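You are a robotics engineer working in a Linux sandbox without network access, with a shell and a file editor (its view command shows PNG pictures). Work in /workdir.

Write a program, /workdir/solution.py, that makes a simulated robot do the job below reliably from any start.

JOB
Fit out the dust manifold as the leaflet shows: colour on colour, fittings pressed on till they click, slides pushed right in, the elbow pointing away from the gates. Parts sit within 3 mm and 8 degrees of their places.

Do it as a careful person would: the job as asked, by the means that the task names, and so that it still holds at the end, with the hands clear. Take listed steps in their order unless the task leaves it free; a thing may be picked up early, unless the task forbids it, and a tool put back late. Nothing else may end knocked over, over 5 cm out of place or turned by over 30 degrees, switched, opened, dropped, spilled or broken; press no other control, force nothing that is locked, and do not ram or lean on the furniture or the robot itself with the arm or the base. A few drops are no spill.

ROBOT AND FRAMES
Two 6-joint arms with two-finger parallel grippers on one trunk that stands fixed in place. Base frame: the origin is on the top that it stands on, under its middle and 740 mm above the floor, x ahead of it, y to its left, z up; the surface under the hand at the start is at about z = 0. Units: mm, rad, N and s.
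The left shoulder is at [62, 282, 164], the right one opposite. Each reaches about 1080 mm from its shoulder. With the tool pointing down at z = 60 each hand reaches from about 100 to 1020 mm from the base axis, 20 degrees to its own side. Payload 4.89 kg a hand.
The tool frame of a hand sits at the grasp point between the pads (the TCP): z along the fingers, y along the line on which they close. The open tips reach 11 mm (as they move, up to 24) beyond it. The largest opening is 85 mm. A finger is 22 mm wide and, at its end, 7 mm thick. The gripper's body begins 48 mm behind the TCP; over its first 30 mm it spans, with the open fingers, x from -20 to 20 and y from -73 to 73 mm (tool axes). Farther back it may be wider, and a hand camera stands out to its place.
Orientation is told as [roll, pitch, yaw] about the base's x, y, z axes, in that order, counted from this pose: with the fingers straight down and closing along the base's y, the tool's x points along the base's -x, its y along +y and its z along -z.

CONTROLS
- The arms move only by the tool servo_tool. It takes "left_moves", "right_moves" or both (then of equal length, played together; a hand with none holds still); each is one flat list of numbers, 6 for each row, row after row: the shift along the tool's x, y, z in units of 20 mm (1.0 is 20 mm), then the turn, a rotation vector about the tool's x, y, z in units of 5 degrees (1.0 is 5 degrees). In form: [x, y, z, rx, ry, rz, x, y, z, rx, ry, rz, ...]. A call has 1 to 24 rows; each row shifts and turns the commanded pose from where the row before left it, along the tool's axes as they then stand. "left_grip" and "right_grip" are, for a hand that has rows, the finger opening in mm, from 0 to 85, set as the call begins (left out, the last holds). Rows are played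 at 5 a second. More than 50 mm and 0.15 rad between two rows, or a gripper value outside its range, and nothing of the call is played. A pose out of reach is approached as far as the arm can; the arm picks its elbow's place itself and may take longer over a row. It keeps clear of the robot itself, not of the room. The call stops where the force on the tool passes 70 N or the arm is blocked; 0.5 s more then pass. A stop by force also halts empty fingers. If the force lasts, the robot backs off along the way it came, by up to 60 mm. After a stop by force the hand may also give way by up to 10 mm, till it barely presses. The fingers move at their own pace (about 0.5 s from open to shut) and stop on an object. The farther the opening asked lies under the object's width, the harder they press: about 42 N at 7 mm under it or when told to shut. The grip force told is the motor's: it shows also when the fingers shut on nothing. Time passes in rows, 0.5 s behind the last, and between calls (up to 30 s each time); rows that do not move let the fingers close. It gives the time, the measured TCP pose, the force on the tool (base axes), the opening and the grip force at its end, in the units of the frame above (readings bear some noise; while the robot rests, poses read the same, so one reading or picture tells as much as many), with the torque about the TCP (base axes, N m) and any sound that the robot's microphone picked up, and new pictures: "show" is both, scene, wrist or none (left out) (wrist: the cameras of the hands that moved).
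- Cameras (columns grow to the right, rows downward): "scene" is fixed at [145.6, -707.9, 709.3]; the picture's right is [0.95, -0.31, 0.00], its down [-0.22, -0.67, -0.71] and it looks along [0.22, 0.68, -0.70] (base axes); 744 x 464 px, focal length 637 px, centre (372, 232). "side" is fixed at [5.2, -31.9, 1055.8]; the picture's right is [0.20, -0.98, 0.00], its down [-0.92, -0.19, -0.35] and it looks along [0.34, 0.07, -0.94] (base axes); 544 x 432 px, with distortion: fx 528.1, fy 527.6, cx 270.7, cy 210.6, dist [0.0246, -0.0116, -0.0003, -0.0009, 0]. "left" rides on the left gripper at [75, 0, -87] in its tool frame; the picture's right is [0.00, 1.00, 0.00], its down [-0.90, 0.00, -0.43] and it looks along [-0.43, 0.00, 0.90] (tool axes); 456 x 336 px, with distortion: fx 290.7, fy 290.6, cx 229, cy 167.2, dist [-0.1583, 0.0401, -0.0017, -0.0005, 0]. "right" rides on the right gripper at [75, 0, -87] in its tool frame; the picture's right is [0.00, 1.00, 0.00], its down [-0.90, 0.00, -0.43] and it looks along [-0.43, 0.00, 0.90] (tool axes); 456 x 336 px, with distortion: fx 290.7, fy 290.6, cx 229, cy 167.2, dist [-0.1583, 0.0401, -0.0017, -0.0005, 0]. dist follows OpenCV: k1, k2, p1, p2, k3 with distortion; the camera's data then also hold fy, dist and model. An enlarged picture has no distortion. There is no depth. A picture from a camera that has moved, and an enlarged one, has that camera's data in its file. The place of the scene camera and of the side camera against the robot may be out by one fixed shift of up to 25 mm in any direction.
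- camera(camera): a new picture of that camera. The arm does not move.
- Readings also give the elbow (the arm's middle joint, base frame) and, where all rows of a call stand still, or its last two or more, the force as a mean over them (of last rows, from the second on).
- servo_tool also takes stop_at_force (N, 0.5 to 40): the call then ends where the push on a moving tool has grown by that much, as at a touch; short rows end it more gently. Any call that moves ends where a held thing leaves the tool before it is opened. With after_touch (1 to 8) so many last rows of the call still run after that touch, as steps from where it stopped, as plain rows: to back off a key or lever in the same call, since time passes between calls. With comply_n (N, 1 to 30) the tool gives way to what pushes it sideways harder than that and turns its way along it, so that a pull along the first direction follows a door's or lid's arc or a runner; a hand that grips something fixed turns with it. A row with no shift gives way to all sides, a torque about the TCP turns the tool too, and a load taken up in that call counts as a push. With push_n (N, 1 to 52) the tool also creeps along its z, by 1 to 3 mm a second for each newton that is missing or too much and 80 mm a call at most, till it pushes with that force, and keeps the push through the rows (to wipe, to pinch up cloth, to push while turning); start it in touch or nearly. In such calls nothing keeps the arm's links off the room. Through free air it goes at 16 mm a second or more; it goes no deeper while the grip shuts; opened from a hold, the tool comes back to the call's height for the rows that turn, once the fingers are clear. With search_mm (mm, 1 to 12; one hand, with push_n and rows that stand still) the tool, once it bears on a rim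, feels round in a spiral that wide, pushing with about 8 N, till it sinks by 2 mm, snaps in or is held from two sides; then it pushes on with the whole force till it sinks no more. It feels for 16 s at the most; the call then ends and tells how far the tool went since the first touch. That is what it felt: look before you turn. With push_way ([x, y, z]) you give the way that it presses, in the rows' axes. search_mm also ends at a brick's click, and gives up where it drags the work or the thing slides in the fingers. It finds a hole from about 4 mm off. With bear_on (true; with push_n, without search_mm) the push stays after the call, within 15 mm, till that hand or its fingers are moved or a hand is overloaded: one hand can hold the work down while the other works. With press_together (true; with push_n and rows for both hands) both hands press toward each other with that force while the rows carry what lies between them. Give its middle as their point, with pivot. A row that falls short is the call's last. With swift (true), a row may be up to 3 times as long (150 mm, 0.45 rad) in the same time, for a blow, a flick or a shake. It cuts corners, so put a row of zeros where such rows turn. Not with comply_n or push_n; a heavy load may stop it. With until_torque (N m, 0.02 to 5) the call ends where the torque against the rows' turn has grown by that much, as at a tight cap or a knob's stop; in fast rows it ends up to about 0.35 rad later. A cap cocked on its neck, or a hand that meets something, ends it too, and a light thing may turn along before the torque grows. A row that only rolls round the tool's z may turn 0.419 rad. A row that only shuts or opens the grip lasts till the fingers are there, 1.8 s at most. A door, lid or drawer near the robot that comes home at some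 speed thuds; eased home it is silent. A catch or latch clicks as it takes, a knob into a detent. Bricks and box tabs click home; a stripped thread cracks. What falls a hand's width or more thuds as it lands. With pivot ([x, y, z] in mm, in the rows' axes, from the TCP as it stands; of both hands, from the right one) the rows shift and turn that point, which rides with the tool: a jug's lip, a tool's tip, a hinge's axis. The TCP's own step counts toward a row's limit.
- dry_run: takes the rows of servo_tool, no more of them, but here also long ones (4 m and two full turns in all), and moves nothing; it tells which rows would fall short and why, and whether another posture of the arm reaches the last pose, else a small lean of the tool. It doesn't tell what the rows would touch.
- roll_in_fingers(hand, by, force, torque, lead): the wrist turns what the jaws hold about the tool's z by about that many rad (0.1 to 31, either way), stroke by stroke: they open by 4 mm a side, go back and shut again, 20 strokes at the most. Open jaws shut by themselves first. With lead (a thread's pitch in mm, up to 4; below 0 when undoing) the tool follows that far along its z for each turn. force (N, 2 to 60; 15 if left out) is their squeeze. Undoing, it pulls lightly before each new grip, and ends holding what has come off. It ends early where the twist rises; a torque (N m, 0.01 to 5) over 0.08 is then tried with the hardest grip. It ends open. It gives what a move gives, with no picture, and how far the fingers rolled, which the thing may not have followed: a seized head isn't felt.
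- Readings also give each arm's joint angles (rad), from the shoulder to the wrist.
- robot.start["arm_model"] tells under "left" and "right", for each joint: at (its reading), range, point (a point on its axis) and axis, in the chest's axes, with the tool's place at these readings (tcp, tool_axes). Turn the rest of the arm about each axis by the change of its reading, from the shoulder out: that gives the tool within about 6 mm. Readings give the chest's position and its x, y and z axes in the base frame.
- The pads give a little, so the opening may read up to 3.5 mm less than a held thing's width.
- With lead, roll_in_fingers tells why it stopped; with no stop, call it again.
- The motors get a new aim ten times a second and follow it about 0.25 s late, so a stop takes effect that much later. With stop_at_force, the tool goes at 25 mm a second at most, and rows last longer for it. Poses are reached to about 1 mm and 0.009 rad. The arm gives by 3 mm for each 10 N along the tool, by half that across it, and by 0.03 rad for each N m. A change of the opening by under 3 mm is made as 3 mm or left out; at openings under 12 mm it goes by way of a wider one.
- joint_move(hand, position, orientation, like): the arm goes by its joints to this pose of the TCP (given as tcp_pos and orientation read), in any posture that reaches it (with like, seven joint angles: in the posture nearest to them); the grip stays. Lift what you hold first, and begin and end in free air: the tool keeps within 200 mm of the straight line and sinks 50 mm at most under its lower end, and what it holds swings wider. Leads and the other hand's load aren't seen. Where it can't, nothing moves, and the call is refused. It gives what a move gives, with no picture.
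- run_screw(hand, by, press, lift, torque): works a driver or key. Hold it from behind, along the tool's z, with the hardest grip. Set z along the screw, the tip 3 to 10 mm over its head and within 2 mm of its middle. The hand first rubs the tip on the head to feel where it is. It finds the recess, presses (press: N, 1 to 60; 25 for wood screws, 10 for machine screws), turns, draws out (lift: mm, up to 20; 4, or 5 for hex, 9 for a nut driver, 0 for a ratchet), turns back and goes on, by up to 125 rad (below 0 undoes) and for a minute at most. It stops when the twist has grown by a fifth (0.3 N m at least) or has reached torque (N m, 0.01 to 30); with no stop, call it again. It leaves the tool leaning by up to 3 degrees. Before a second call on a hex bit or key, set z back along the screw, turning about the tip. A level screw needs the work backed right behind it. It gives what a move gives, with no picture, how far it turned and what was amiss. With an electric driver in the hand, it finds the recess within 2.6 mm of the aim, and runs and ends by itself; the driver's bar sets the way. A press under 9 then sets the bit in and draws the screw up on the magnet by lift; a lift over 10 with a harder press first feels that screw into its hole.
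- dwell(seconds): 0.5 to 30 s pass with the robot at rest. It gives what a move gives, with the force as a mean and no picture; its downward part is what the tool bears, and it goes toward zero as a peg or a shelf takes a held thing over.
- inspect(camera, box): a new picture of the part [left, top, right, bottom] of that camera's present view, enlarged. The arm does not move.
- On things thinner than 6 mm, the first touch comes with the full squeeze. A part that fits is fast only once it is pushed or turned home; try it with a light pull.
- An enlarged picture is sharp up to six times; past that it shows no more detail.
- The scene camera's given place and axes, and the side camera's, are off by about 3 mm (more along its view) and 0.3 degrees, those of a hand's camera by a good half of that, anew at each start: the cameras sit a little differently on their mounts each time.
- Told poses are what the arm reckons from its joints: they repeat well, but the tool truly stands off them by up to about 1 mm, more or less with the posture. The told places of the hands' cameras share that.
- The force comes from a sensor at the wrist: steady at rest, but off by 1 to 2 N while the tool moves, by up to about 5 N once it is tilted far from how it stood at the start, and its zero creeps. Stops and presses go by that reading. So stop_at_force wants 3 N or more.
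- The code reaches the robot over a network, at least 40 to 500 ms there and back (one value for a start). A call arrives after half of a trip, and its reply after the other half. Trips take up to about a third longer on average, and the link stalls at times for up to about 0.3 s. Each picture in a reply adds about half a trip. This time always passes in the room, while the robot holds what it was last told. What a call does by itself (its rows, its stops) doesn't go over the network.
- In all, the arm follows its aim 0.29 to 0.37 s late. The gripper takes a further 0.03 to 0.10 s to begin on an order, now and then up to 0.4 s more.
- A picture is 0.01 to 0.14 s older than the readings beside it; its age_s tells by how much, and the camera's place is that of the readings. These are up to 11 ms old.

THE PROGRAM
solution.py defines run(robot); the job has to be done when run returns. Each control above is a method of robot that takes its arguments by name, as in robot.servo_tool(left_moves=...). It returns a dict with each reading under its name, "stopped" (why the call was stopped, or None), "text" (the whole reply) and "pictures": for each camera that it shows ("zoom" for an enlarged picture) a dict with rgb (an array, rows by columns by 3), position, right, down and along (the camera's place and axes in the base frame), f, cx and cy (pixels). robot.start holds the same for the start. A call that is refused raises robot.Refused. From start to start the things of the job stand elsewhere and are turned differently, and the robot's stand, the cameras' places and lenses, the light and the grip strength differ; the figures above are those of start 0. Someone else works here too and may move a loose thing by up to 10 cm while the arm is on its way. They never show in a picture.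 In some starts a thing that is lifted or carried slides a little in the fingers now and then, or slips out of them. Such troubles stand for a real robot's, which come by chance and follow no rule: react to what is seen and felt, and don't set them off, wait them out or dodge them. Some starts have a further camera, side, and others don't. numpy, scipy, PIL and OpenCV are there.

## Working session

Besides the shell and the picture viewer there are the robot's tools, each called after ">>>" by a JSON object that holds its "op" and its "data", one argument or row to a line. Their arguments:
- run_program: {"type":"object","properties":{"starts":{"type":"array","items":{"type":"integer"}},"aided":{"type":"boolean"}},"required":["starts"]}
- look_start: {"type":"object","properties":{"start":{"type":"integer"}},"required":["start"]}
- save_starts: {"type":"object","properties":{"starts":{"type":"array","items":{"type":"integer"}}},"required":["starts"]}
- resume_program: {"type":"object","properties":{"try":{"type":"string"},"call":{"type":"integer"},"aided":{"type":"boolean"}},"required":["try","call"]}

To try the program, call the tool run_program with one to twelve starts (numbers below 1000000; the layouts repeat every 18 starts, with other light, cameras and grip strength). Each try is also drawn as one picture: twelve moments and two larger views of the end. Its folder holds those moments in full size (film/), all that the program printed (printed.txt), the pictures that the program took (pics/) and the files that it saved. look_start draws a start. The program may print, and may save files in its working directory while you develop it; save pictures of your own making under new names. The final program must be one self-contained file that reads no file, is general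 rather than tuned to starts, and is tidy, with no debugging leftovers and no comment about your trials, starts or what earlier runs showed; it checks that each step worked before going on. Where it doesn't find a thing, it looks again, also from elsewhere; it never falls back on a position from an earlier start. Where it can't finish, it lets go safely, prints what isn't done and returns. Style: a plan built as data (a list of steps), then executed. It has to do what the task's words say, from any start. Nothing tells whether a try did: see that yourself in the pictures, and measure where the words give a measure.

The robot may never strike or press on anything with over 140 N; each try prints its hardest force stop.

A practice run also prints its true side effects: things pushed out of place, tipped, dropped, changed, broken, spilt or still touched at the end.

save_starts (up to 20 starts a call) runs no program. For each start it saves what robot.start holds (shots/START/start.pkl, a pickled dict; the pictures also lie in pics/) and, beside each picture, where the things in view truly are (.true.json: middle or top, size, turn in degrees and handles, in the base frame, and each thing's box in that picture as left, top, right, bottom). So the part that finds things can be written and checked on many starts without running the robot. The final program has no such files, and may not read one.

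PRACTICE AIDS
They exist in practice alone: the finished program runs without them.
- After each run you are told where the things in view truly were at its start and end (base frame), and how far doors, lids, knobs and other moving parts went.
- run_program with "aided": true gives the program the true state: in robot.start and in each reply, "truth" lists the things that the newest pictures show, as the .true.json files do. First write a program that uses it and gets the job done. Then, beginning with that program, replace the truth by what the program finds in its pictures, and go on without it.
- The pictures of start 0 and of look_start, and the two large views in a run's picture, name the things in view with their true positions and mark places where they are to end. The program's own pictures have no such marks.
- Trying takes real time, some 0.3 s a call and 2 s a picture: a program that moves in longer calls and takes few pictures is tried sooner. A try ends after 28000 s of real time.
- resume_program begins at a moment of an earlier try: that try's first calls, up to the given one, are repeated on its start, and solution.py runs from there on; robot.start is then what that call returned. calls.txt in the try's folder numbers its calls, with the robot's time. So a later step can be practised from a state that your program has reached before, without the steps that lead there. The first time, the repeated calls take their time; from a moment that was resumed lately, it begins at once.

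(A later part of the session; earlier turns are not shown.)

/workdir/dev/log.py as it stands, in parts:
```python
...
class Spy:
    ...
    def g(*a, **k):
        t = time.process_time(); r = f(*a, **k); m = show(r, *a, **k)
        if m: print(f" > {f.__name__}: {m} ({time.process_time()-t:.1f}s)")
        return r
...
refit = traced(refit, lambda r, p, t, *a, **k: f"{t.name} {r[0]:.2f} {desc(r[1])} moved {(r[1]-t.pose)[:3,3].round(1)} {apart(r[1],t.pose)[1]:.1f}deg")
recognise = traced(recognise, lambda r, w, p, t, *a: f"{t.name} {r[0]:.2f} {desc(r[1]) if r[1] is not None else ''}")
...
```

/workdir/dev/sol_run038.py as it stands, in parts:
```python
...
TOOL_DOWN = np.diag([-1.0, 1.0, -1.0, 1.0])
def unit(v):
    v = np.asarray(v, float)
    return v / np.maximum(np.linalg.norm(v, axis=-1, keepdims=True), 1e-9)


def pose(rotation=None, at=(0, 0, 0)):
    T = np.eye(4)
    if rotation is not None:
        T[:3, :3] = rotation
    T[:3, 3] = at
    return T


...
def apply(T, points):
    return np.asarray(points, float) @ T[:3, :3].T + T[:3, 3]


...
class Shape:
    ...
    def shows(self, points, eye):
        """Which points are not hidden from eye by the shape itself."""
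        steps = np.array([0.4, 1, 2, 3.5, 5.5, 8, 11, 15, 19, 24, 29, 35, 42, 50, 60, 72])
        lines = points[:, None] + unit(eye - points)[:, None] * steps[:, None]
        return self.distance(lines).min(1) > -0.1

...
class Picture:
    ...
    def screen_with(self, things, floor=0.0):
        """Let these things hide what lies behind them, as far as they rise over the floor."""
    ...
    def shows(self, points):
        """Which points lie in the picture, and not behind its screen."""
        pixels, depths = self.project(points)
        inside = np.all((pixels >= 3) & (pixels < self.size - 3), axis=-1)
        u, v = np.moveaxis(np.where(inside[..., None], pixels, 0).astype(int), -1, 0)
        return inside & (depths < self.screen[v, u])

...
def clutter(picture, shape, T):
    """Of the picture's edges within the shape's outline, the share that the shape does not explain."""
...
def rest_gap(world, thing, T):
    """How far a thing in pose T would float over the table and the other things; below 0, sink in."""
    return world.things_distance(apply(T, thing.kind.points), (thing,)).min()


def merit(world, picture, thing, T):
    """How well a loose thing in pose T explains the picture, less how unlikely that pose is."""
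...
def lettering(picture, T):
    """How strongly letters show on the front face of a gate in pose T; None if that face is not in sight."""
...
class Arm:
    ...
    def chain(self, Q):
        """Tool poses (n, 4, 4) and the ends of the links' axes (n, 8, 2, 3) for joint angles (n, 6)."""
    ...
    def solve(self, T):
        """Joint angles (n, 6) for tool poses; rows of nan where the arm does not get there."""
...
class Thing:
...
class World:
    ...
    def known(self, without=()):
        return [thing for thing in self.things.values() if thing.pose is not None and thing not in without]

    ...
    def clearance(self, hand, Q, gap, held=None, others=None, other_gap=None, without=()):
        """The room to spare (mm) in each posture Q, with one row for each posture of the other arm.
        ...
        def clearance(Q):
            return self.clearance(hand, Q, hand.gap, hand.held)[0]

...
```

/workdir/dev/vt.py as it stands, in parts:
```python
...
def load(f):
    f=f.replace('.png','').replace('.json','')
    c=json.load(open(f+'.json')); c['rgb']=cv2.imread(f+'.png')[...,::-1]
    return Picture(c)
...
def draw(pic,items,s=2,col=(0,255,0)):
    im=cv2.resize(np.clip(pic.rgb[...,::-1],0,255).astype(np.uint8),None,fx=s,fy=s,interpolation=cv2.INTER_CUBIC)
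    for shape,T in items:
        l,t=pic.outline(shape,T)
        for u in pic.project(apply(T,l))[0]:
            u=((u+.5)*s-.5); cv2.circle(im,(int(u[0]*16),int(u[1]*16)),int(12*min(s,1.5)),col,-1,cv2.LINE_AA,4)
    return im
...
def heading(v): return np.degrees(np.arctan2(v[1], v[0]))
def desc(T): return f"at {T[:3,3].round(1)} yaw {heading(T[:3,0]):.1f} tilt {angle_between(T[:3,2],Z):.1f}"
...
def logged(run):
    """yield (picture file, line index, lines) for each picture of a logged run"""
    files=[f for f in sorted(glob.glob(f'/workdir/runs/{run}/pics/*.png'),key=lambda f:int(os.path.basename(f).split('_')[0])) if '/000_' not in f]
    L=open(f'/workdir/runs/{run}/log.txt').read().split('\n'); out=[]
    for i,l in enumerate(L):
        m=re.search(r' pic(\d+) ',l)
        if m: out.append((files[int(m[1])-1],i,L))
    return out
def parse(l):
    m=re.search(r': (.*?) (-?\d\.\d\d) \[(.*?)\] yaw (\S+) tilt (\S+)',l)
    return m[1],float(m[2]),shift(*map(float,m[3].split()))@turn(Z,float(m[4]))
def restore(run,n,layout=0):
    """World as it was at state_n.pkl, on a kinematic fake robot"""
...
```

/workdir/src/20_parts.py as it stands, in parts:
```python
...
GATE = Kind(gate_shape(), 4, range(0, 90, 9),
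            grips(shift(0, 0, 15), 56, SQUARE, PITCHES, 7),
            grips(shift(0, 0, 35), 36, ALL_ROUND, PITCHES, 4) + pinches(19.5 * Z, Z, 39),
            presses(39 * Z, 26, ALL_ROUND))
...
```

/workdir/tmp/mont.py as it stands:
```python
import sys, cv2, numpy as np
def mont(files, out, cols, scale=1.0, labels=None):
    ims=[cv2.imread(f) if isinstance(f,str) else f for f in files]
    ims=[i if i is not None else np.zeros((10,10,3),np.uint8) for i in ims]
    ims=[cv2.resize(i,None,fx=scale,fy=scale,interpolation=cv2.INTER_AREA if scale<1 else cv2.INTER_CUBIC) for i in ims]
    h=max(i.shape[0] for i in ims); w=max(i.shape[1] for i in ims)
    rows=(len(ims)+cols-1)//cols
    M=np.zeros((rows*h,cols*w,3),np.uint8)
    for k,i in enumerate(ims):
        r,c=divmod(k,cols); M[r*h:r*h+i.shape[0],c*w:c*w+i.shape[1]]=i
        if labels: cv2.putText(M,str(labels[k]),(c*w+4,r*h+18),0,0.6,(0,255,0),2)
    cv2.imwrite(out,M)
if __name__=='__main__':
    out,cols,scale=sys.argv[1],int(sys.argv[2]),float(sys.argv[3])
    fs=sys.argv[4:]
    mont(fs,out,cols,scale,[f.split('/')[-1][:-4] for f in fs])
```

```bash
cd /workdir && export OMP_NUM_THREADS=1 OPENBLAS_NUM_THREADS=1 && cat > dev/f1.py <<'E'
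import sys; sys.path.insert(0,'/workdir/dev')
from vt import *
run=sys.argv[1]; name=sys.argv[2]
ims=[];last=None
for f,i,L in logged(run):
    nx=[l for l in L[i+1:i+4] if 'refit: '+name in l or 'recognise: '+name in l]
    if not nx: continue
    nm,sc,T=parse(nx[-1]); p=load(f)
    if last is not None and np.linalg.norm(p.eye-last)<15: continue
    last=p.eye
    th=Thing('g',GATE,name.split()[0],True); w=type('W',(),{'things_distance':lambda s,p,*a:p[...,2]})()
    s,T=recognise(w,p,th,np.r_[T[:2,3],0])
    print(os.path.basename(f),p.eye.round(),round(s,2),desc(T),[(round(heading(-U[:3,1])),round(float(-U[:3,1]@unit(p.eye-apply(U,(0,-28,6.5)))),2),None if lettering(p,U) is None else round(float(lettering(p,U)),3)) for U in T@GATE.turns])
    ims.append(f)
    if len(ims)>=12: break
open('/workdir/tmp/files.txt','w').write(' '.join(ims))
E
python3 dev/f1.py 042_start216 "blue gate"; python3 tmp/mont.py tmp/a.png 4 0.8 $(cat tmp/files.txt)
```

```text
047_zoom.png [304. 158. 378.] 0.77 at [216.4 217.1   5.5] yaw -3.0 tilt 11.8 [(-93, -0.13, None), (-3, 0.16, None), (87, -0.01, None), (177, -0.3, None)]
243_zoom.png [106. 304. 243.] 0.82 at [217.1 218.2   5.1] yaw -2.9 tilt 12.3 [(-93, -0.55, None), (-3, -0.51, None), (87, 0.39, 0.005), (177, 0.34, 0.003)]
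246_zoom.png [332.  45. 187.] 0.38 at [218.  214.5   4. ] yaw -1.4 tilt 9.3 [(-91, 0.42, 0.004), (-1, 0.35, 0.004), (89, -0.57, None), (179, -0.52, None)]
267_zoom.png [352. 260. 241.] 0.81 at [219.5 217.3   4.7] yaw 87.0 tilt 12.4 [(-3, 0.39, 0.005), (87, 0.27, 0.005), (177, -0.55, None), (-93, -0.45, None)]
270_zoom.png [ 73.  71. 185.] 0.52 at [216.9 217.1   4.6] yaw -2.9 tilt 12.3 [(-93, 0.33, 0.001), (-3, -0.59, None), (87, -0.5, None), (177, 0.43, 0.003)]
283_zoom.png [ 76. 291. 228.] 0.81 at [217.7 218.6   5.3] yaw -2.9 tilt 12.4 [(-93, -0.49, None), (-3, -0.61, None), (87, 0.32, 0.004), (177, 0.47, 0.004)]
285_zoom.png [326. 336. 228.] 0.82 at [218.4 218.2   4.4] yaw 87.1 tilt 12.3 [(-3, 0.28, 0.004), (87, 0.55, 0.004), (177, -0.45, None), (-93, -0.68, None)]
292_zoom.png [ 71.  72. 184.] 0.4 at [217.6 217.9   4.1] yaw 1.2 tilt 12.4 [(-89, 0.28, 0.001), (1, -0.62, None), (91, -0.46, None), (-179, 0.47, 0.004)]
330_zoom.png [325. 334. 227.] 0.82 at [218.4 218.3   4.7] yaw 87.0 tilt 12.2 [(-3, 0.28, 0.004), (87, 0.55, 0.004), (177, -0.46, None), (-93, -0.68, None)]
336_zoom.png [ 71.  71. 187.] 0.54 at [216.9 217.2   4.5] yaw -2.9 tilt 12.3 [(-93, 0.32, 0.002), (-3, -0.59, None), (87, -0.49, None), (177, 0.44, 0.004)]
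357_zoom.png [313.  43. 197.] 0.33 at [216.9 216.   -0.5] yaw 82.3 tilt 4.9 [(-8, 0.35, 0.007), (82, -0.58, None), (172, -0.51, None), (-98, 0.43, 0.002)]
372_zoom.png [109. 303. 243.] 0.81 at [217.6 218.3   5.3] yaw -2.9 tilt 12.3 [(-93, -0.55, None), (-3, -0.51, None), (87, 0.39, 0.005), (177, 0.34, 0.004)]
```

View /workdir/tmp/a.png

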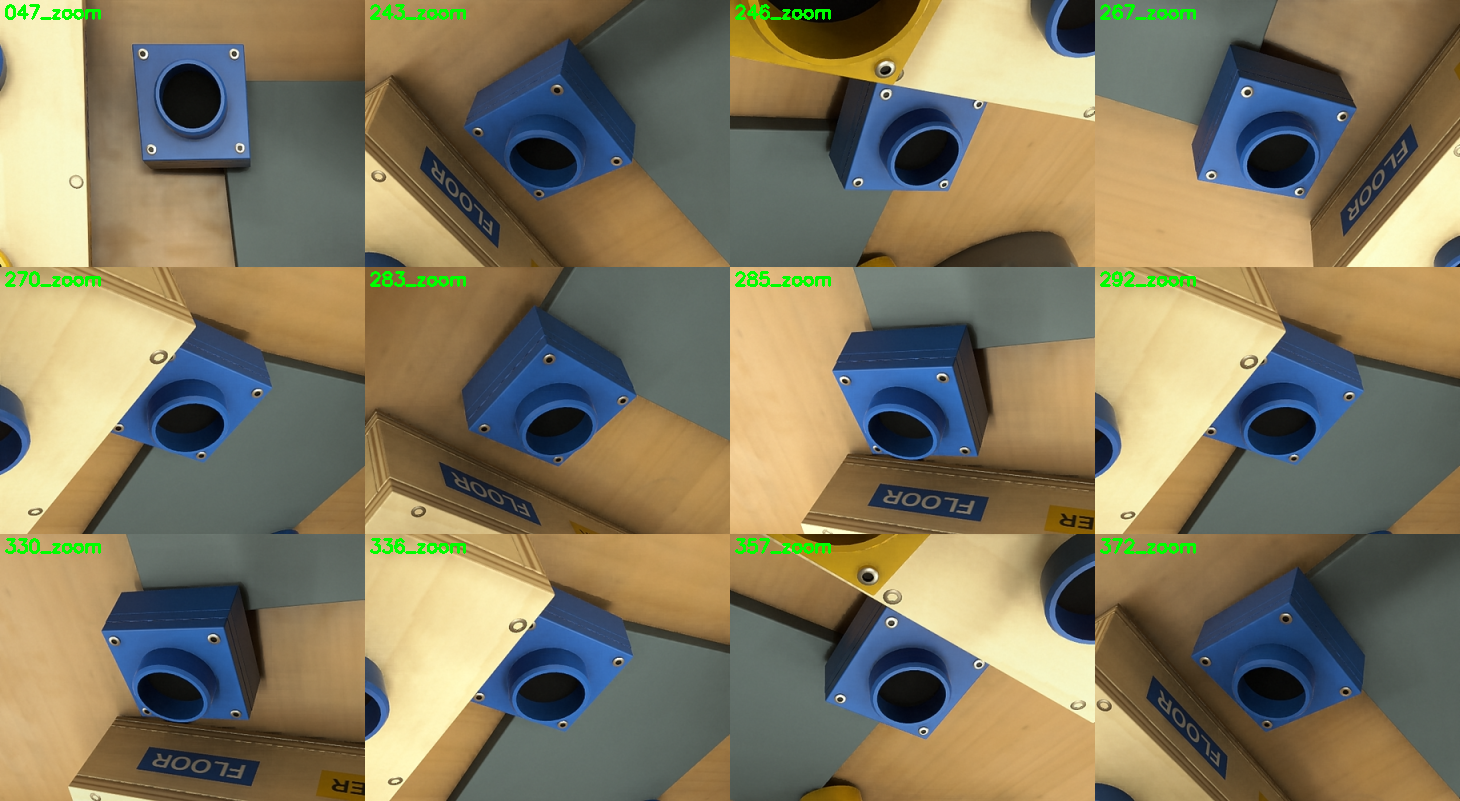

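```bash
cd /workdir && export OMP_NUM_THREADS=1 OPENBLAS_NUM_THREADS=1 && cat > dev/f2.py <<'E'
import sys; sys.path.insert(0,'/workdir/dev')
from vt import *
run=sys.argv[1]; name=sys.argv[2]; after=sys.argv[3]; N=int(sys.argv[4]) if len(sys.argv)>4 else 12
ims=[];eyes=[]
for f,i,L in logged(run):
    if not any(after in l for l in L[:i]): continue
    nx=[l for l in L[i+1:i+3] if 'refit: '+name in l or 'recognise: '+name in l]
    if not nx: continue
    p=load(f)
    if any(np.linalg.norm(p.eye-e)<15 for e in eyes): continue
    eyes.append(p.eye)
    print(os.path.basename(f),p.eye.round(),[x[3:90] for x in nx])
    ims.append(f)
    if len(ims)>=N: break
open('/workdir/tmp/files.txt','w').write(' '.join(ims))
E
python3 dev/f2.py 042_start219 "yellow gate" "yellow gate: TUMBLED" 8; python3 tmp/mont.py tmp/a.png 4 0.8 $(cat tmp/files.txt); python3 dev/f2.py 042_start221 "yellow gate" "yellow gate: TUMBLED" 8; python3 tmp/mont.py tmp/b.png 4 0.8 $(cat tmp/files.txt); grep -v '^ ' runs/042_start221/log.txt | grep -v == | tail -14
```

```text
223_zoom.png [459. 309. 378.] ['recognise: yellow gate 0.54 [497.9 143.7  27.7] yaw 49.7 tilt 90.1 (0.5s)']
225_zoom.png [488. 318. 231.] ['recognise: yellow gate 0.58 [498.1 143.5  27.6] yaw 49.6 tilt 90.3 (0.5s)', 'refit: yellow gate 0.71 [498.1 143.5  27.6] yaw 49.6 tilt 90.2 moved [ 0.2 -0.2 -0.1] 0']
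236_zoom.png [377. 104. 259.] ['recognise: yellow gate 0.55 [497.8 143.9  27.9] yaw 49.6 tilt 89.8 (0.5s)', 'refit: yellow gate 0.65 [497.8 143.9  27.9] yaw 49.6 tilt 89.8 moved [-0.4  0.4  0.3] 0']
238_zoom.png [478. 218. 399.] ['recognise: yellow gate 0.52 [489.5 267.9  51.5] yaw -38.7 tilt 170.5 (0.5s)']
240_zoom.png [356. 222. 251.] ['recognise: yellow gate 0.28 [489.7 267.8  50.3] yaw -38.8 tilt 171.0 (0.5s)', 'refit: yellow gate 0.81 [489.7 267.8  50.3] yaw -38.8 tilt 171.0 moved [ 0.1 -0.1 -1.1]']
244_zoom.png [477. 254. 399.] ['recognise: yellow gate 0.51 [489.5 268.1  51.5] yaw -38.6 tilt 169.2 (0.4s)']
246_zoom.png [540.  73. 194.] ['recognise: yellow gate 0.14 [502.1 261.5  25.9] yaw 48.3 tilt 22.0 (0.6s)', 'refit: yellow gate 0.90 [489.6 268.3  50.8] yaw -38.8 tilt 170.9 moved [ 0.1  0.2 -0.7]']
249_zoom.png [481. 387. 264.] ['recognise: yellow gate 0.45 [489.  267.6  50.6] yaw -129.5 tilt 170.9 (0.4s)', 'refit: yellow gate 0.89 [489.  267.6  50.6] yaw -38.8 tilt 171.0 moved [-0.6 -0.7 -0.2]']
253_zoom.png [506. 397. 378.] ['recognise: yellow gate 0.52 [488.7 268.1  50.3] yaw 141.2 tilt 171.0 (0.5s)']
266_zoom.png [646. 239. 234.] ['recognise: yellow gate 0.56 [488.8 268.6  51.3] yaw 141.1 tilt 171.0 (0.5s)', 'refit: yellow gate 0.88 [488.8 268.6  51.3] yaw 141.1 tilt 171.0 moved [-0.2  1.2  0.7]']
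272_zoom.png [330. 238. 235.] ['recognise: yellow gate 0.25 [489.2 267.2  50.5] yaw -38.7 tilt 170.9 (0.5s)', 'refit: yellow gate 0.85 [489.2 267.2  50.4] yaw 141.3 tilt 170.9 moved [ 0.4 -1.3 -0.8]']
left cap: TUMBLED
yellow gate: TUMBLED
yellow gate: the yellow gate is not where it was
yellow gate: the yellow gate is not where it was
yellow gate: could not see the slot of the yellow gate
yellow gate: the yellow gate is not where it was
yellow gate: the yellow gate is not where it was
yellow gate: the yellow gate is not where it was
yellow gate: the yellow gate is not where it was
yellow gate: the yellow gate is not where it was
yellow gate: could not see the slot of the yellow gate
yellow gate: the yellow gate is not where it was
yellow gate: the yellow gate is not where it was
Stopped, gave up on the yellow gate. Not done: yellow gate, blue gate, red gate's slide, yellow gate's slide, blue gate's slide, red cuff, yellow cuff, blue cuff.
```

View /workdir/tmp/a.png

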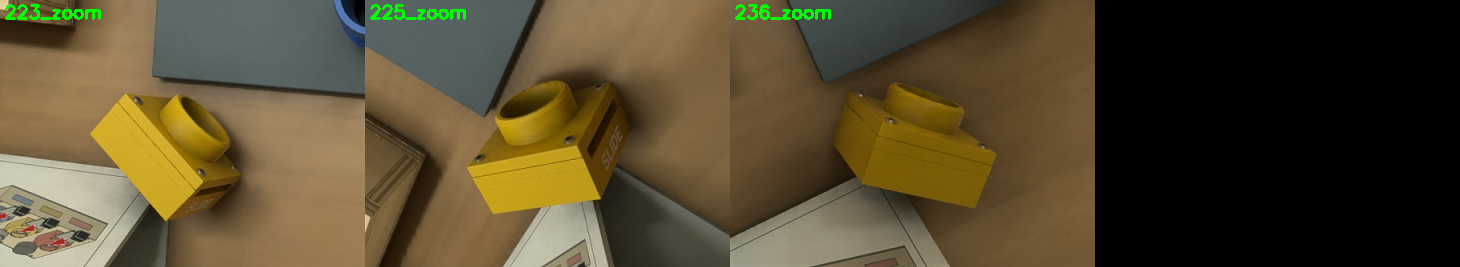

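View /workdir/tmp/b.png

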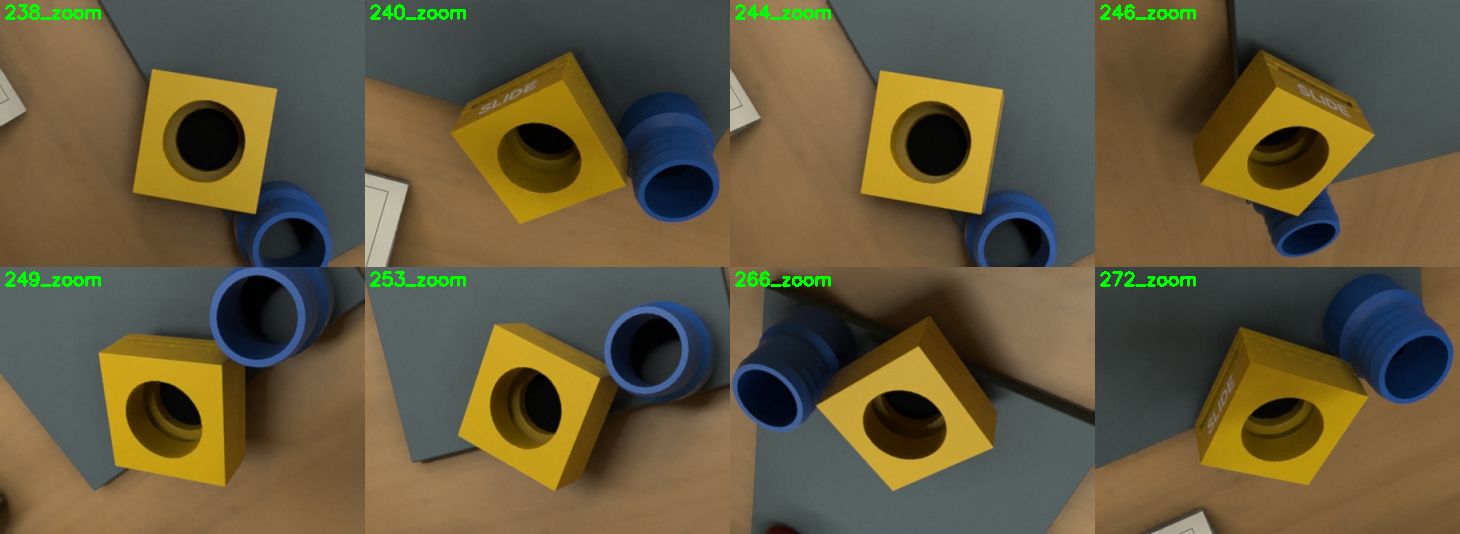

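```bash
cd /workdir && export OMP_NUM_THREADS=1 OPENBLAS_NUM_THREADS=1 && ls runs/042_start221/*.pkl | sed 's/.*state_//' | sort -n | tr '\n' ' '; cat > dev/f3.py <<'E'
import sys; sys.path.insert(0,'/workdir/dev')
from vt import *
run='042_start221'
ns=sorted(int(f.split('state_')[1][:-4]) for f in glob.glob(f'/workdir/runs/{run}/state_*.pkl'))
for n in ns[::-1]:
    w,plan=restore(run,n); g=w.things['yellow gate']
    if g.pose is not None: break
print(n,desc(g.pose)); ims=[]
for k in (238,240,246,249,266,272):
    p=load(glob.glob(f'/workdir/runs/{run}/pics/{k}_*.png')[0]); p.screen_with(w.known((g,)))
    s,T=refit(p,g)
    print(k,round(s,2),'merit',round(merit(w,p,g,T),2),'gap',round(rest_gap(w,g,T),1),'sight',p.shows(apply(T,GATE.points)).mean(),'clutter',round(clutter(p,GATE.shape,T),2))
    cv2.imwrite(f'/workdir/tmp/o{k}.png',draw(p,[(GATE.shape,T)],1.5)); ims.append(f'/workdir/tmp/o{k}.png')
open('/workdir/tmp/files.txt','w').write(' '.join(ims))
E
python3 dev/f3.py; python3 tmp/mont.py tmp/a.png 3 0.75 $(cat tmp/files.txt); for r in 218 222; do grep -v '^ ' runs/042_start$r/log.txt | grep -v == | cut -c1-130 | tail -32; echo; done
```

```text
68.pkl 80.pkl 105.pkl 126.pkl 161.pkl 186.pkl 200.pkl 206.pkl 214.pkl 231.pkl 236.pkl 246.pkl 262.pkl 270.pkl 278.pkl 294.pkl 305.pkl 294 at [489.1 267.8  50.4] yaw 141.2 tilt 170.9
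238 0.92 merit 0.56 gap -14.3 sight 0.8625 clutter 0.28
240 0.81 merit 0.37 gap -13.3 sight 0.8375 clutter 0.39
246 0.9 merit 0.6 gap -12.6 sight 0.9 clutter 0.25
249 0.89 merit 0.56 gap -12.4 sight 0.7625 clutter 0.29
266 0.88 merit 0.56 gap -13.7 sight 0.85 clutter 0.14
272 0.85 merit 0.34 gap -13.9 sight 0.825 clutter 0.44
left cap: TUMBLED
right cap: the cap 1 is not where it was
right cap: the cap 1 is not where it was
right cap: the cap 1 is not where it was
right cap: the cap 1 is not where it was
right cap: the cap 1 is not where it was
yellow gate: TUMBLED
red gate's slide: TUMBLED
blue gate's slide: TUMBLED
blue cuff: TUMBLED
blue cuff: the blue cuff is not in its place
Stopped, could not find the blue cuff. Not done: blue cuff.

elbow: the elbow slipped out of the fingers
yellow gate: the yellow gate slipped out of the fingers
yellow gate: TUMBLED
yellow gate: the yellow gate slipped out of the fingers
red gate's slide: TUMBLED
blue gate's slide: the slide 3 is not where it was
blue gate's slide: TUMBLED
blue gate's slide: the slide 3 slipped out of the fingers
red cuff: the left hand did not arrive: stopped in row 15 (left hand): the arm was blocked; the commanded pose is now the measured
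red cuff: the left hand did not arrive: stopped in row 1 (left hand): the arm was blocked; the commanded pose is now the measured 
red cuff: the left hand did not arrive: stopped in row 1 (left hand): the arm was blocked (hand on something outside); the command
red cuff: the left hand did not arrive: stopped in row 1 (left hand): the arm was blocked; the commanded pose is now the measured 
red cuff: the left hand did not arrive: stopped in row 1 (left hand): the arm was blocked (hand on something outside); the command
red cuff: the left hand did not arrive: stopped in row 1 (left hand): the arm was blocked; the commanded pose is now the measured 
red cuff: the left hand did not arrive: stopped in row 1 (left hand): the arm was blocked (hand on something outside); the command
red cuff: the left hand did not arrive: stopped in row 1 (left hand): the arm was blocked (hand on something outside); the command
red cuff: the left hand did not arrive: stopped in row 1 (left hand): the arm was blocked (hand on something outside); the command
red cuff: the left hand did not arrive: stopped in row 1 (left hand): the arm was blocked (hand on something outside); the command
red cuff: the left hand did not arrive: stopped in row 1 (left hand): the arm was blocked (hand on something outside); the command
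red cuff: the left hand did not arrive: stopped in row 1 (left hand): the arm was blocked (hand on something outside); the command
Stopped, gave up on the red cuff. Not done: red cuff, yellow cuff, blue cuff.
way to the rest: the left hand did not arrive: stopped in row 3 (left hand): the arm was blocked (hand on something outside); the 
way to the rest: the left hand did not arrive: stopped in row 2 (left hand): the arm was blocked; the commanded pose is now the me
way to the rest: the left hand did not arrive: stopped in row 2 (left hand): the arm was blocked; the commanded pose is now the me
way to the rest: the left hand did not arrive: stopped in row 2 (left hand): the arm was blocked (hand on something outside); the 
way to the rest: the left hand did not arrive: stopped in row 2 (left hand): the arm was blocked; the commanded pose is now the me
way to the rest: the left hand did not arrive: stopped in row 3 (left hand): the arm was blocked; the commanded pose is now the me
way to the rest: the left hand did not arrive: stopped in row 3 (left hand): the arm was blocked; the commanded pose is now the me
way to the rest: the left hand did not arrive: stopped in row 2 (left hand): the arm was blocked; the commanded pose is now the me
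way to the rest: the left hand did not arrive: stopped in row 2 (left hand): the arm was blocked; the commanded pose is now the me
way to the rest: the left hand did not arrive: stopped in row 2 (left hand): the arm was blocked; the commanded pose is now the me
way to the rest: the left hand did not arrive: stopped in row 3 (left hand): the arm was blocked; the commanded pose is now the me
```

View /workdir/tmp/a.png

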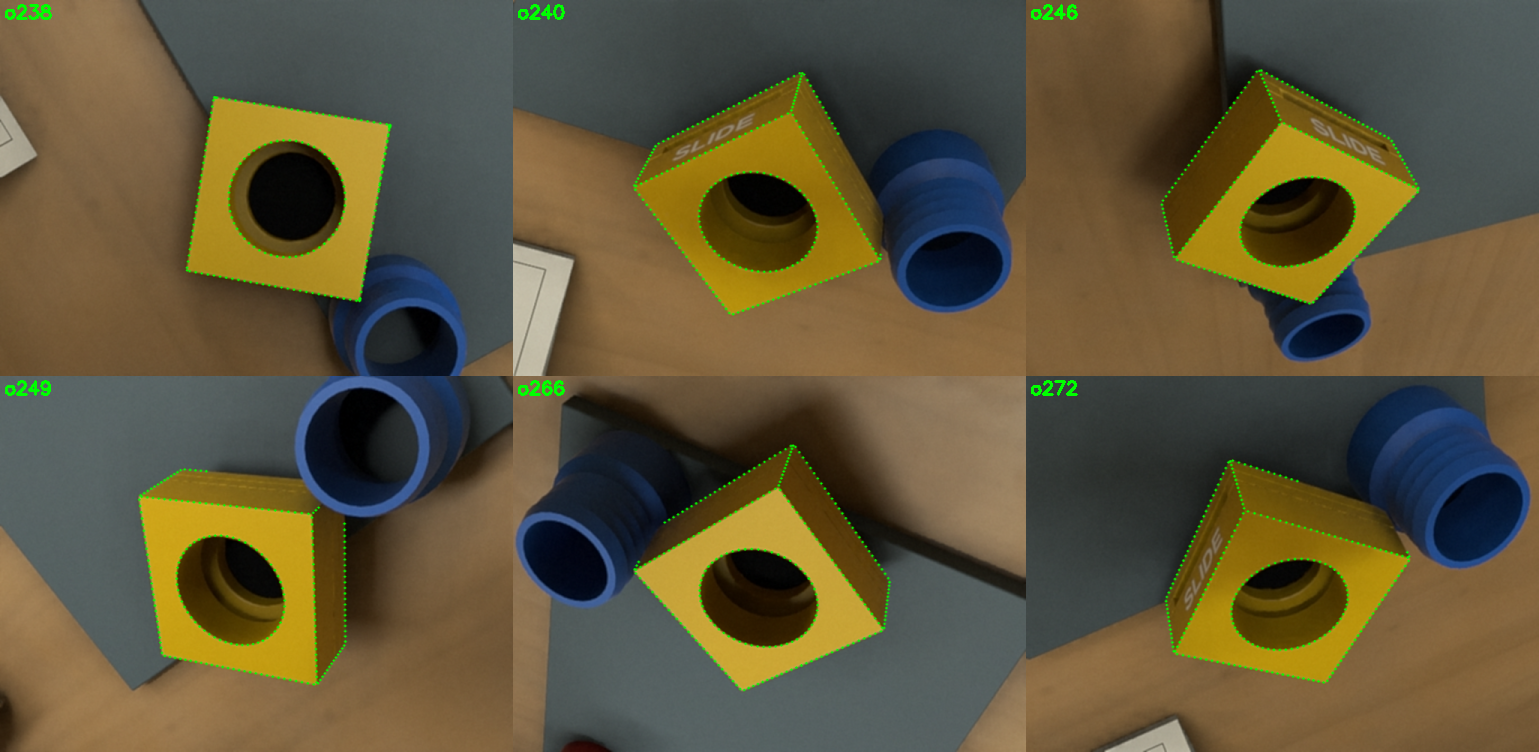

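```bash
cd /workdir && n=$(grep -n "arm was blocked" runs/042_start222/log.txt | head -1 | cut -d: -f1); sed -n "$((n-16)),$((n+12))p" runs/042_start222/log.txt | cut -c1-330; ls runs/042_start222 | head -50 | tr '\n' ' '; ls runs/042_start222/film
```

```text
   #623 t1232.1 {left_moves: 1} -> [306.8, 120.4, 109.5] [-0.005, 0.263, 0.578] F[0.6, 0.5, -0.8] gap 27.9 
   #624 t1233.0 {left_moves: 1} -> [306.7, 120.4, 109.1] [-0.01, 0.265, 0.569] F[0.2, 0.4, -0.6] gap 27.9 
   #625 t1234.0 {left_moves: 2} -> [306.7, 119.3, 110.1] [-0.01, 0.265, 0.569] F[0.2, 0.2, -0.5] gap 27.9 
   #626 t1237.5 {left_moves: 14, push_n: 5.38, push_way: [0.97, 0.01, 0.26], comply_n: 1.5} -> [293.1, 110.7, 109.9] [-0.01, 0.267, 0.569] F[0.5, 0.6, -0.8] gap 27.9 
   #627 t1240.0 {left_moves: 9, comply_n: 2.5, stop_at_force: 6} -> [263.7, 92.2, 110.2] [-0.007, 0.265, 0.567] F[0.2, 2.8, -1.3] gap 27.9 
   #628 t1242.3 {left_moves: 8, push_n: 4.88, push_way: [0.97, 0.01, 0.26]} -> [260.9, 90.4, 110.7] [-0.007, 0.263, 0.569] F[1.4, 4.0, -1.1] gap 27.9 
   #629 t1243.4 {left_moves: 2, push_n: 1.38, push_way: [0.97, 0.01, 0.26]} -> [260.9, 90.5, 110.6] [-0.009, 0.265, 0.569] F[0.5, 1.4, -0.9] gap 27.9 
   #630 t1244.5 {left_moves: 1, left_grip: 40.9} -> [260.9, 90.5, 110.6] [-0.009, 0.265, 0.569] F[0.6, 0.4, -0.6] gap 40.9 
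   #631 t1245.9 {left_moves: 4} -> [275.2, 100.8, 173.2] [-0.01, 0.265, 0.569] F[-0.1, 0.1, -1.1] gap 40.9 
   #632 pic250 inspect {'camera': 'left', 'box': [77, 0, 378, 222]} 
 > refit: blue gate 0.77 [222.5  64.8  62.7] yaw 122.1 tilt 0.0 moved [0.4 0.1 1. ] 0.1deg (0.0s)
 > refit: slide 3 0.76 [246.7  79.5  79. ] yaw 122.2 tilt 0.0 moved [-0.9 -1.1  0. ] 0.1deg (0.1s)
 > check_place: slide 3 proud False [0.  1.4 0. ] (0.4s)
== STEP red cuff
 > choose_grasp: red cuff left pitch 30 w 44 cost 2878 [-8.2 -8.2 30. ] yaw -135.0 tilt 150.0 (0.5s)
   #633 t1247.9 {left_moves: 1, left_grip: 57.0} -> [275.2, 100.7, 173.0] [-0.009, 0.265, 0.569] F[-0.1, 0.0, -1.2] gap 56.8 
   #634 t1252.8 {left_moves: 15} -> [370.0, 507.9, 62.1] [0.314, 1.086, 0.983] F[0.0, 1.8, -3.4] gap 56.8 [the left wrist leant on something, up to 89 N, hardest press of base, trunk or arm so far: 40 N, stops so far: 1, stopped in row 15 (left hand): the arm was blocked; the commanded pose is now the measured one]
red cuff: the left hand did not arrive: stopped in row 15 (left hand): the arm was blocked; the commanded pose is now the measured one
   #635 t1254.9 {seconds: 1.5} -> [-166.5, -741.6, 260.0] [0.002, 0.0, -2.53] F[-0.6, -0.7, -0.4] gap 70.9 [hardest press of base, trunk or arm so far: 40 N, stops so far: 1]
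== STEP red cuff
 > choose_grasp: red cuff left pitch 30 w 44 cost 2024 [-8.2 -8.2 30. ] yaw -135.0 tilt 150.0 (0.4s)
   #636 t1256.3 {left_moves: 1} -> [366.9, 519.2, 59.1] [0.277, 1.11, 0.934] F[0.1, 1.1, -3.3] gap 56.8 [the left wrist leant on something, up to 23 N, hardest press of base, trunk or arm so far: 40 N, stops so far: 2, stopped in row 1 (left hand): the arm was blocked; the commanded pose is now the measured one]
red cuff: the left hand did not arrive: stopped in row 1 (left hand): the arm was blocked; the commanded pose is now the measured one
   #637 t1258.4 {seconds: 1.5} -> [-166.6, -741.6, 260.0] [0.002, 0.0, -2.53] F[-0.7, -0.7, -0.3] gap 70.9 [hardest press of base, trunk or arm so far: 40 N, stops so far: 2]
== STEP red cuff
 > choose_grasp: red cuff left pitch 30 w 44 cost 2003 [-8.2 -8.2 30. ] yaw -135.0 tilt 150.0 (0.5s)
   #638 t1259.9 {left_moves: 1} -> [366.5, 521.4, 59.3] [0.272, 1.114, 0.922] F[0.4, 0.8, -3.1] gap 56.8 [the left wrist leant on something, up to 51 N, hardest press of base, trunk or arm so far: 48 N, stops so far: 3, stopped in row 1 (left hand): the arm was blocked (hand on something outside); the commanded pose is now the m
red cuff: the left hand did not arrive: stopped in row 1 (left hand): the arm was blocked (hand on something outside); the commanded pose is now the measured one
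   #639 t1261.9 {seconds: 1.5} -> [-166.6, -741.6, 259.9] [0.002, 0.0, -2.53] F[-0.3, -0.6, 0.1] gap 70.9 [the left wrist leant on something, up to 10 N, hardest press of base, trunk or arm so far: 48 N, stops so far: 3]
calls.txt film film.png log.txt pics printed.txt solution.py state_115.pkl state_137.pkl state_146.pkl state_186.pkl state_215.pkl state_223.pkl state_240.pkl state_386.pkl state_40.pkl state_431.pkl state_463.pkl state_475.pkl state_507.pkl state_52.pkl state_533.pkl state_538.pkl state_589.pkl state_603.pkl state_632.pkl state_635.pkl state_637.pkl state_639.pkl state_641.pkl state_643.pkl state_645.pkl state_647.pkl state_649.pkl state_651.pkl state_653.pkl state_655.pkl state_70.pkl 00_0s.png
01_43s.png
02_93s.png
03_137s.png
04_204s.png
05_322s.png
06_448s.png
07_699s.png
08_821s.png
09_963s.png
10_1197s.png
11_1337s.png
```

```bash
cd /workdir && export OMP_NUM_THREADS=1 OPENBLAS_NUM_THREADS=1 && cat > dev/f4.py <<'E'
import sys; sys.path.insert(0,'/workdir/dev')
from vt import *
w,plan=restore('042_start222',632,222%18)
for t in w.known(): print(t.name,desc(t.pose),t.host and t.host.name)
h=w.left
for at,e in (([370.0,507.9,62.1],[0.314,1.086,0.983]),([366.5,521.4,59.3],[0.272,1.114,0.922])):
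    T=pose(Rotation.from_euler('xyz',e).as_matrix(),at)@TOOL_DOWN
    Q=h.arm.solve(T); print(Q.round(2)); print(h.arm.chain(Q)[1][0].round().reshape(8,6))
    print(w.clearance(h,Q,57))
E
python3 dev/f4.py; python3 tmp/mont.py tmp/a.png 2 1 runs/042_start222/film/10_1197s.png runs/042_start222/film/11_1337s.png; grep -n "^63[2-6]" runs/042_start222/calls.txt | cut -c1-900
```

```text
base at [239.3 -30.7   0.7] yaw 121.8 tilt 0.0 None
leaflet at [450.  28.   0.] yaw -92.5 tilt 0.0 None
red gate at [317.3 -88.2  62.7] yaw 121.9 tilt 0.0 base
yellow gate at [269.9 -11.7  62.7] yaw 122.1 tilt 0.0 base
blue gate at [222.5  64.8  62.7] yaw 122.1 tilt 0.0 base
red cuff at [293.  477.5  20.2] yaw -56.8 tilt 95.4 None
yellow cuff at [ 52.2 263.9  -1.8] yaw 0.2 tilt 0.4 None
blue cuff at [277.8 314.8   5.3] yaw 0.0 tilt 0.5 None
elbow at [198.5 -56.   62.7] yaw 121.8 tilt 0.0 base
slide 1 at [341.2 -73.4  79. ] yaw 121.9 tilt 0.0 red gate
slide 2 at [294.9   3.9  79. ] yaw 122.1 tilt 0.0 yellow gate
slide 3 at [246.5  79.9  79. ] yaw 122.1 tilt 0.0 blue gate
cap 1 at [ 245.9 -132.5   62.7] yaw 121.8 tilt 0.0 base
cap 2 at [151.1  20.6  62.7] yaw 121.8 tilt 0.0 base
[[-0.67  0.48  1.89  1.26  1.61  0.14]]
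[[ 60. 420.   0.  60. 420. 179.]
 [ 84. 390. 164. 159. 297. 164.]
 [146. 312. 164. 300. 435. 541.]
 [226. 527. 541. 308. 426. 541.]
 [218. 537. 541. 431. 708. 259.]
 [419. 723. 259. 511. 608. 259.]
 [506. 605. 270. 549. 639. 160.]
 [560. 647. 178. 487. 594. 134.]]
[[18.30750547]]
[[-0.69  0.5   1.87  1.25  1.64  0.1 ]]
[[ 60. 420.   0.  60. 420. 179.]
 [ 84. 391. 164. 161. 299. 164.]
 [148. 314. 164. 306. 445. 536.]
 [231. 536. 536. 314. 436. 536.]
 [223. 546. 536. 431. 719. 253.]
 [418. 735. 253. 512. 622. 253.]
 [508. 618. 263. 548. 652. 153.]
 [560. 659. 171. 486. 607. 128.]]
[[18.46751767]]
632:632 1246.0 s inspect
633:633 1247.9 s servo_tool
634:634 1252.8 s servo_tool
635:635 1254.9 s dwell
636:636 1256.3 s servo_tool
```

View /workdir/tmp/a.png

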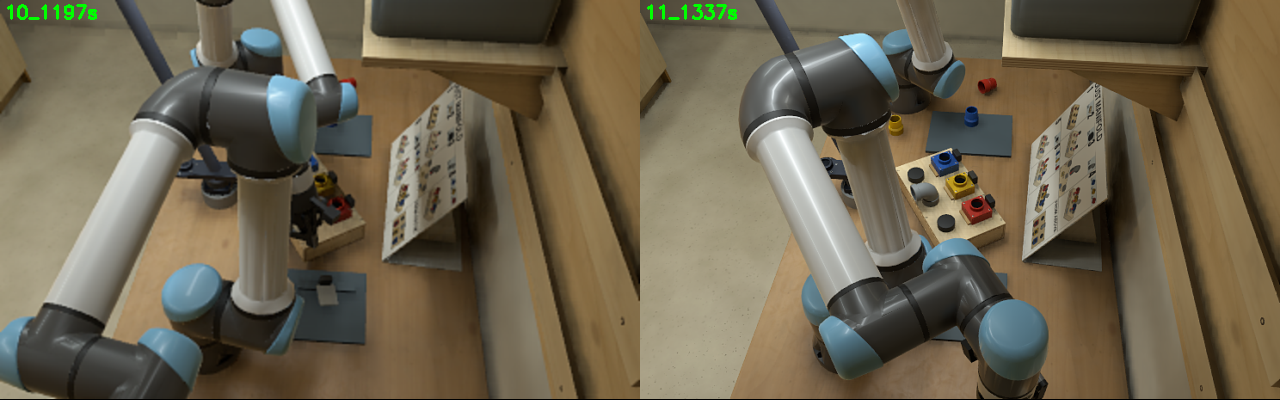

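```bash
cd /workdir && ls runs/042_start222/pics | head -8; cat runs/042_start222/printed.txt | tail -5 | cut -c1-300; python3 tmp/mont.py tmp/a.png 2 1.3 runs/042_start222/pics/000_scene.png runs/042_start222/film/00_0s.png $(ls runs/042_start222/pics/000_side.png 2>/dev/null) runs/042_start222/pics/000_left.png
```

```text
000_left.json
000_left.png
000_right.json
000_right.png
000_scene.json
000_scene.png
000_side.json
000_side.png
way to the rest: the left hand did not arrive: stopped in row 2 (left hand): the arm was b
way to the rest: the left hand did not arrive: stopped in row 2 (left hand): the arm was b
way to the rest: the left hand did not arrive: stopped in row 2 (left hand): the arm was b
way to the rest: the left hand did not arrive: stopped in row 3 (left hand): the arm was b
```

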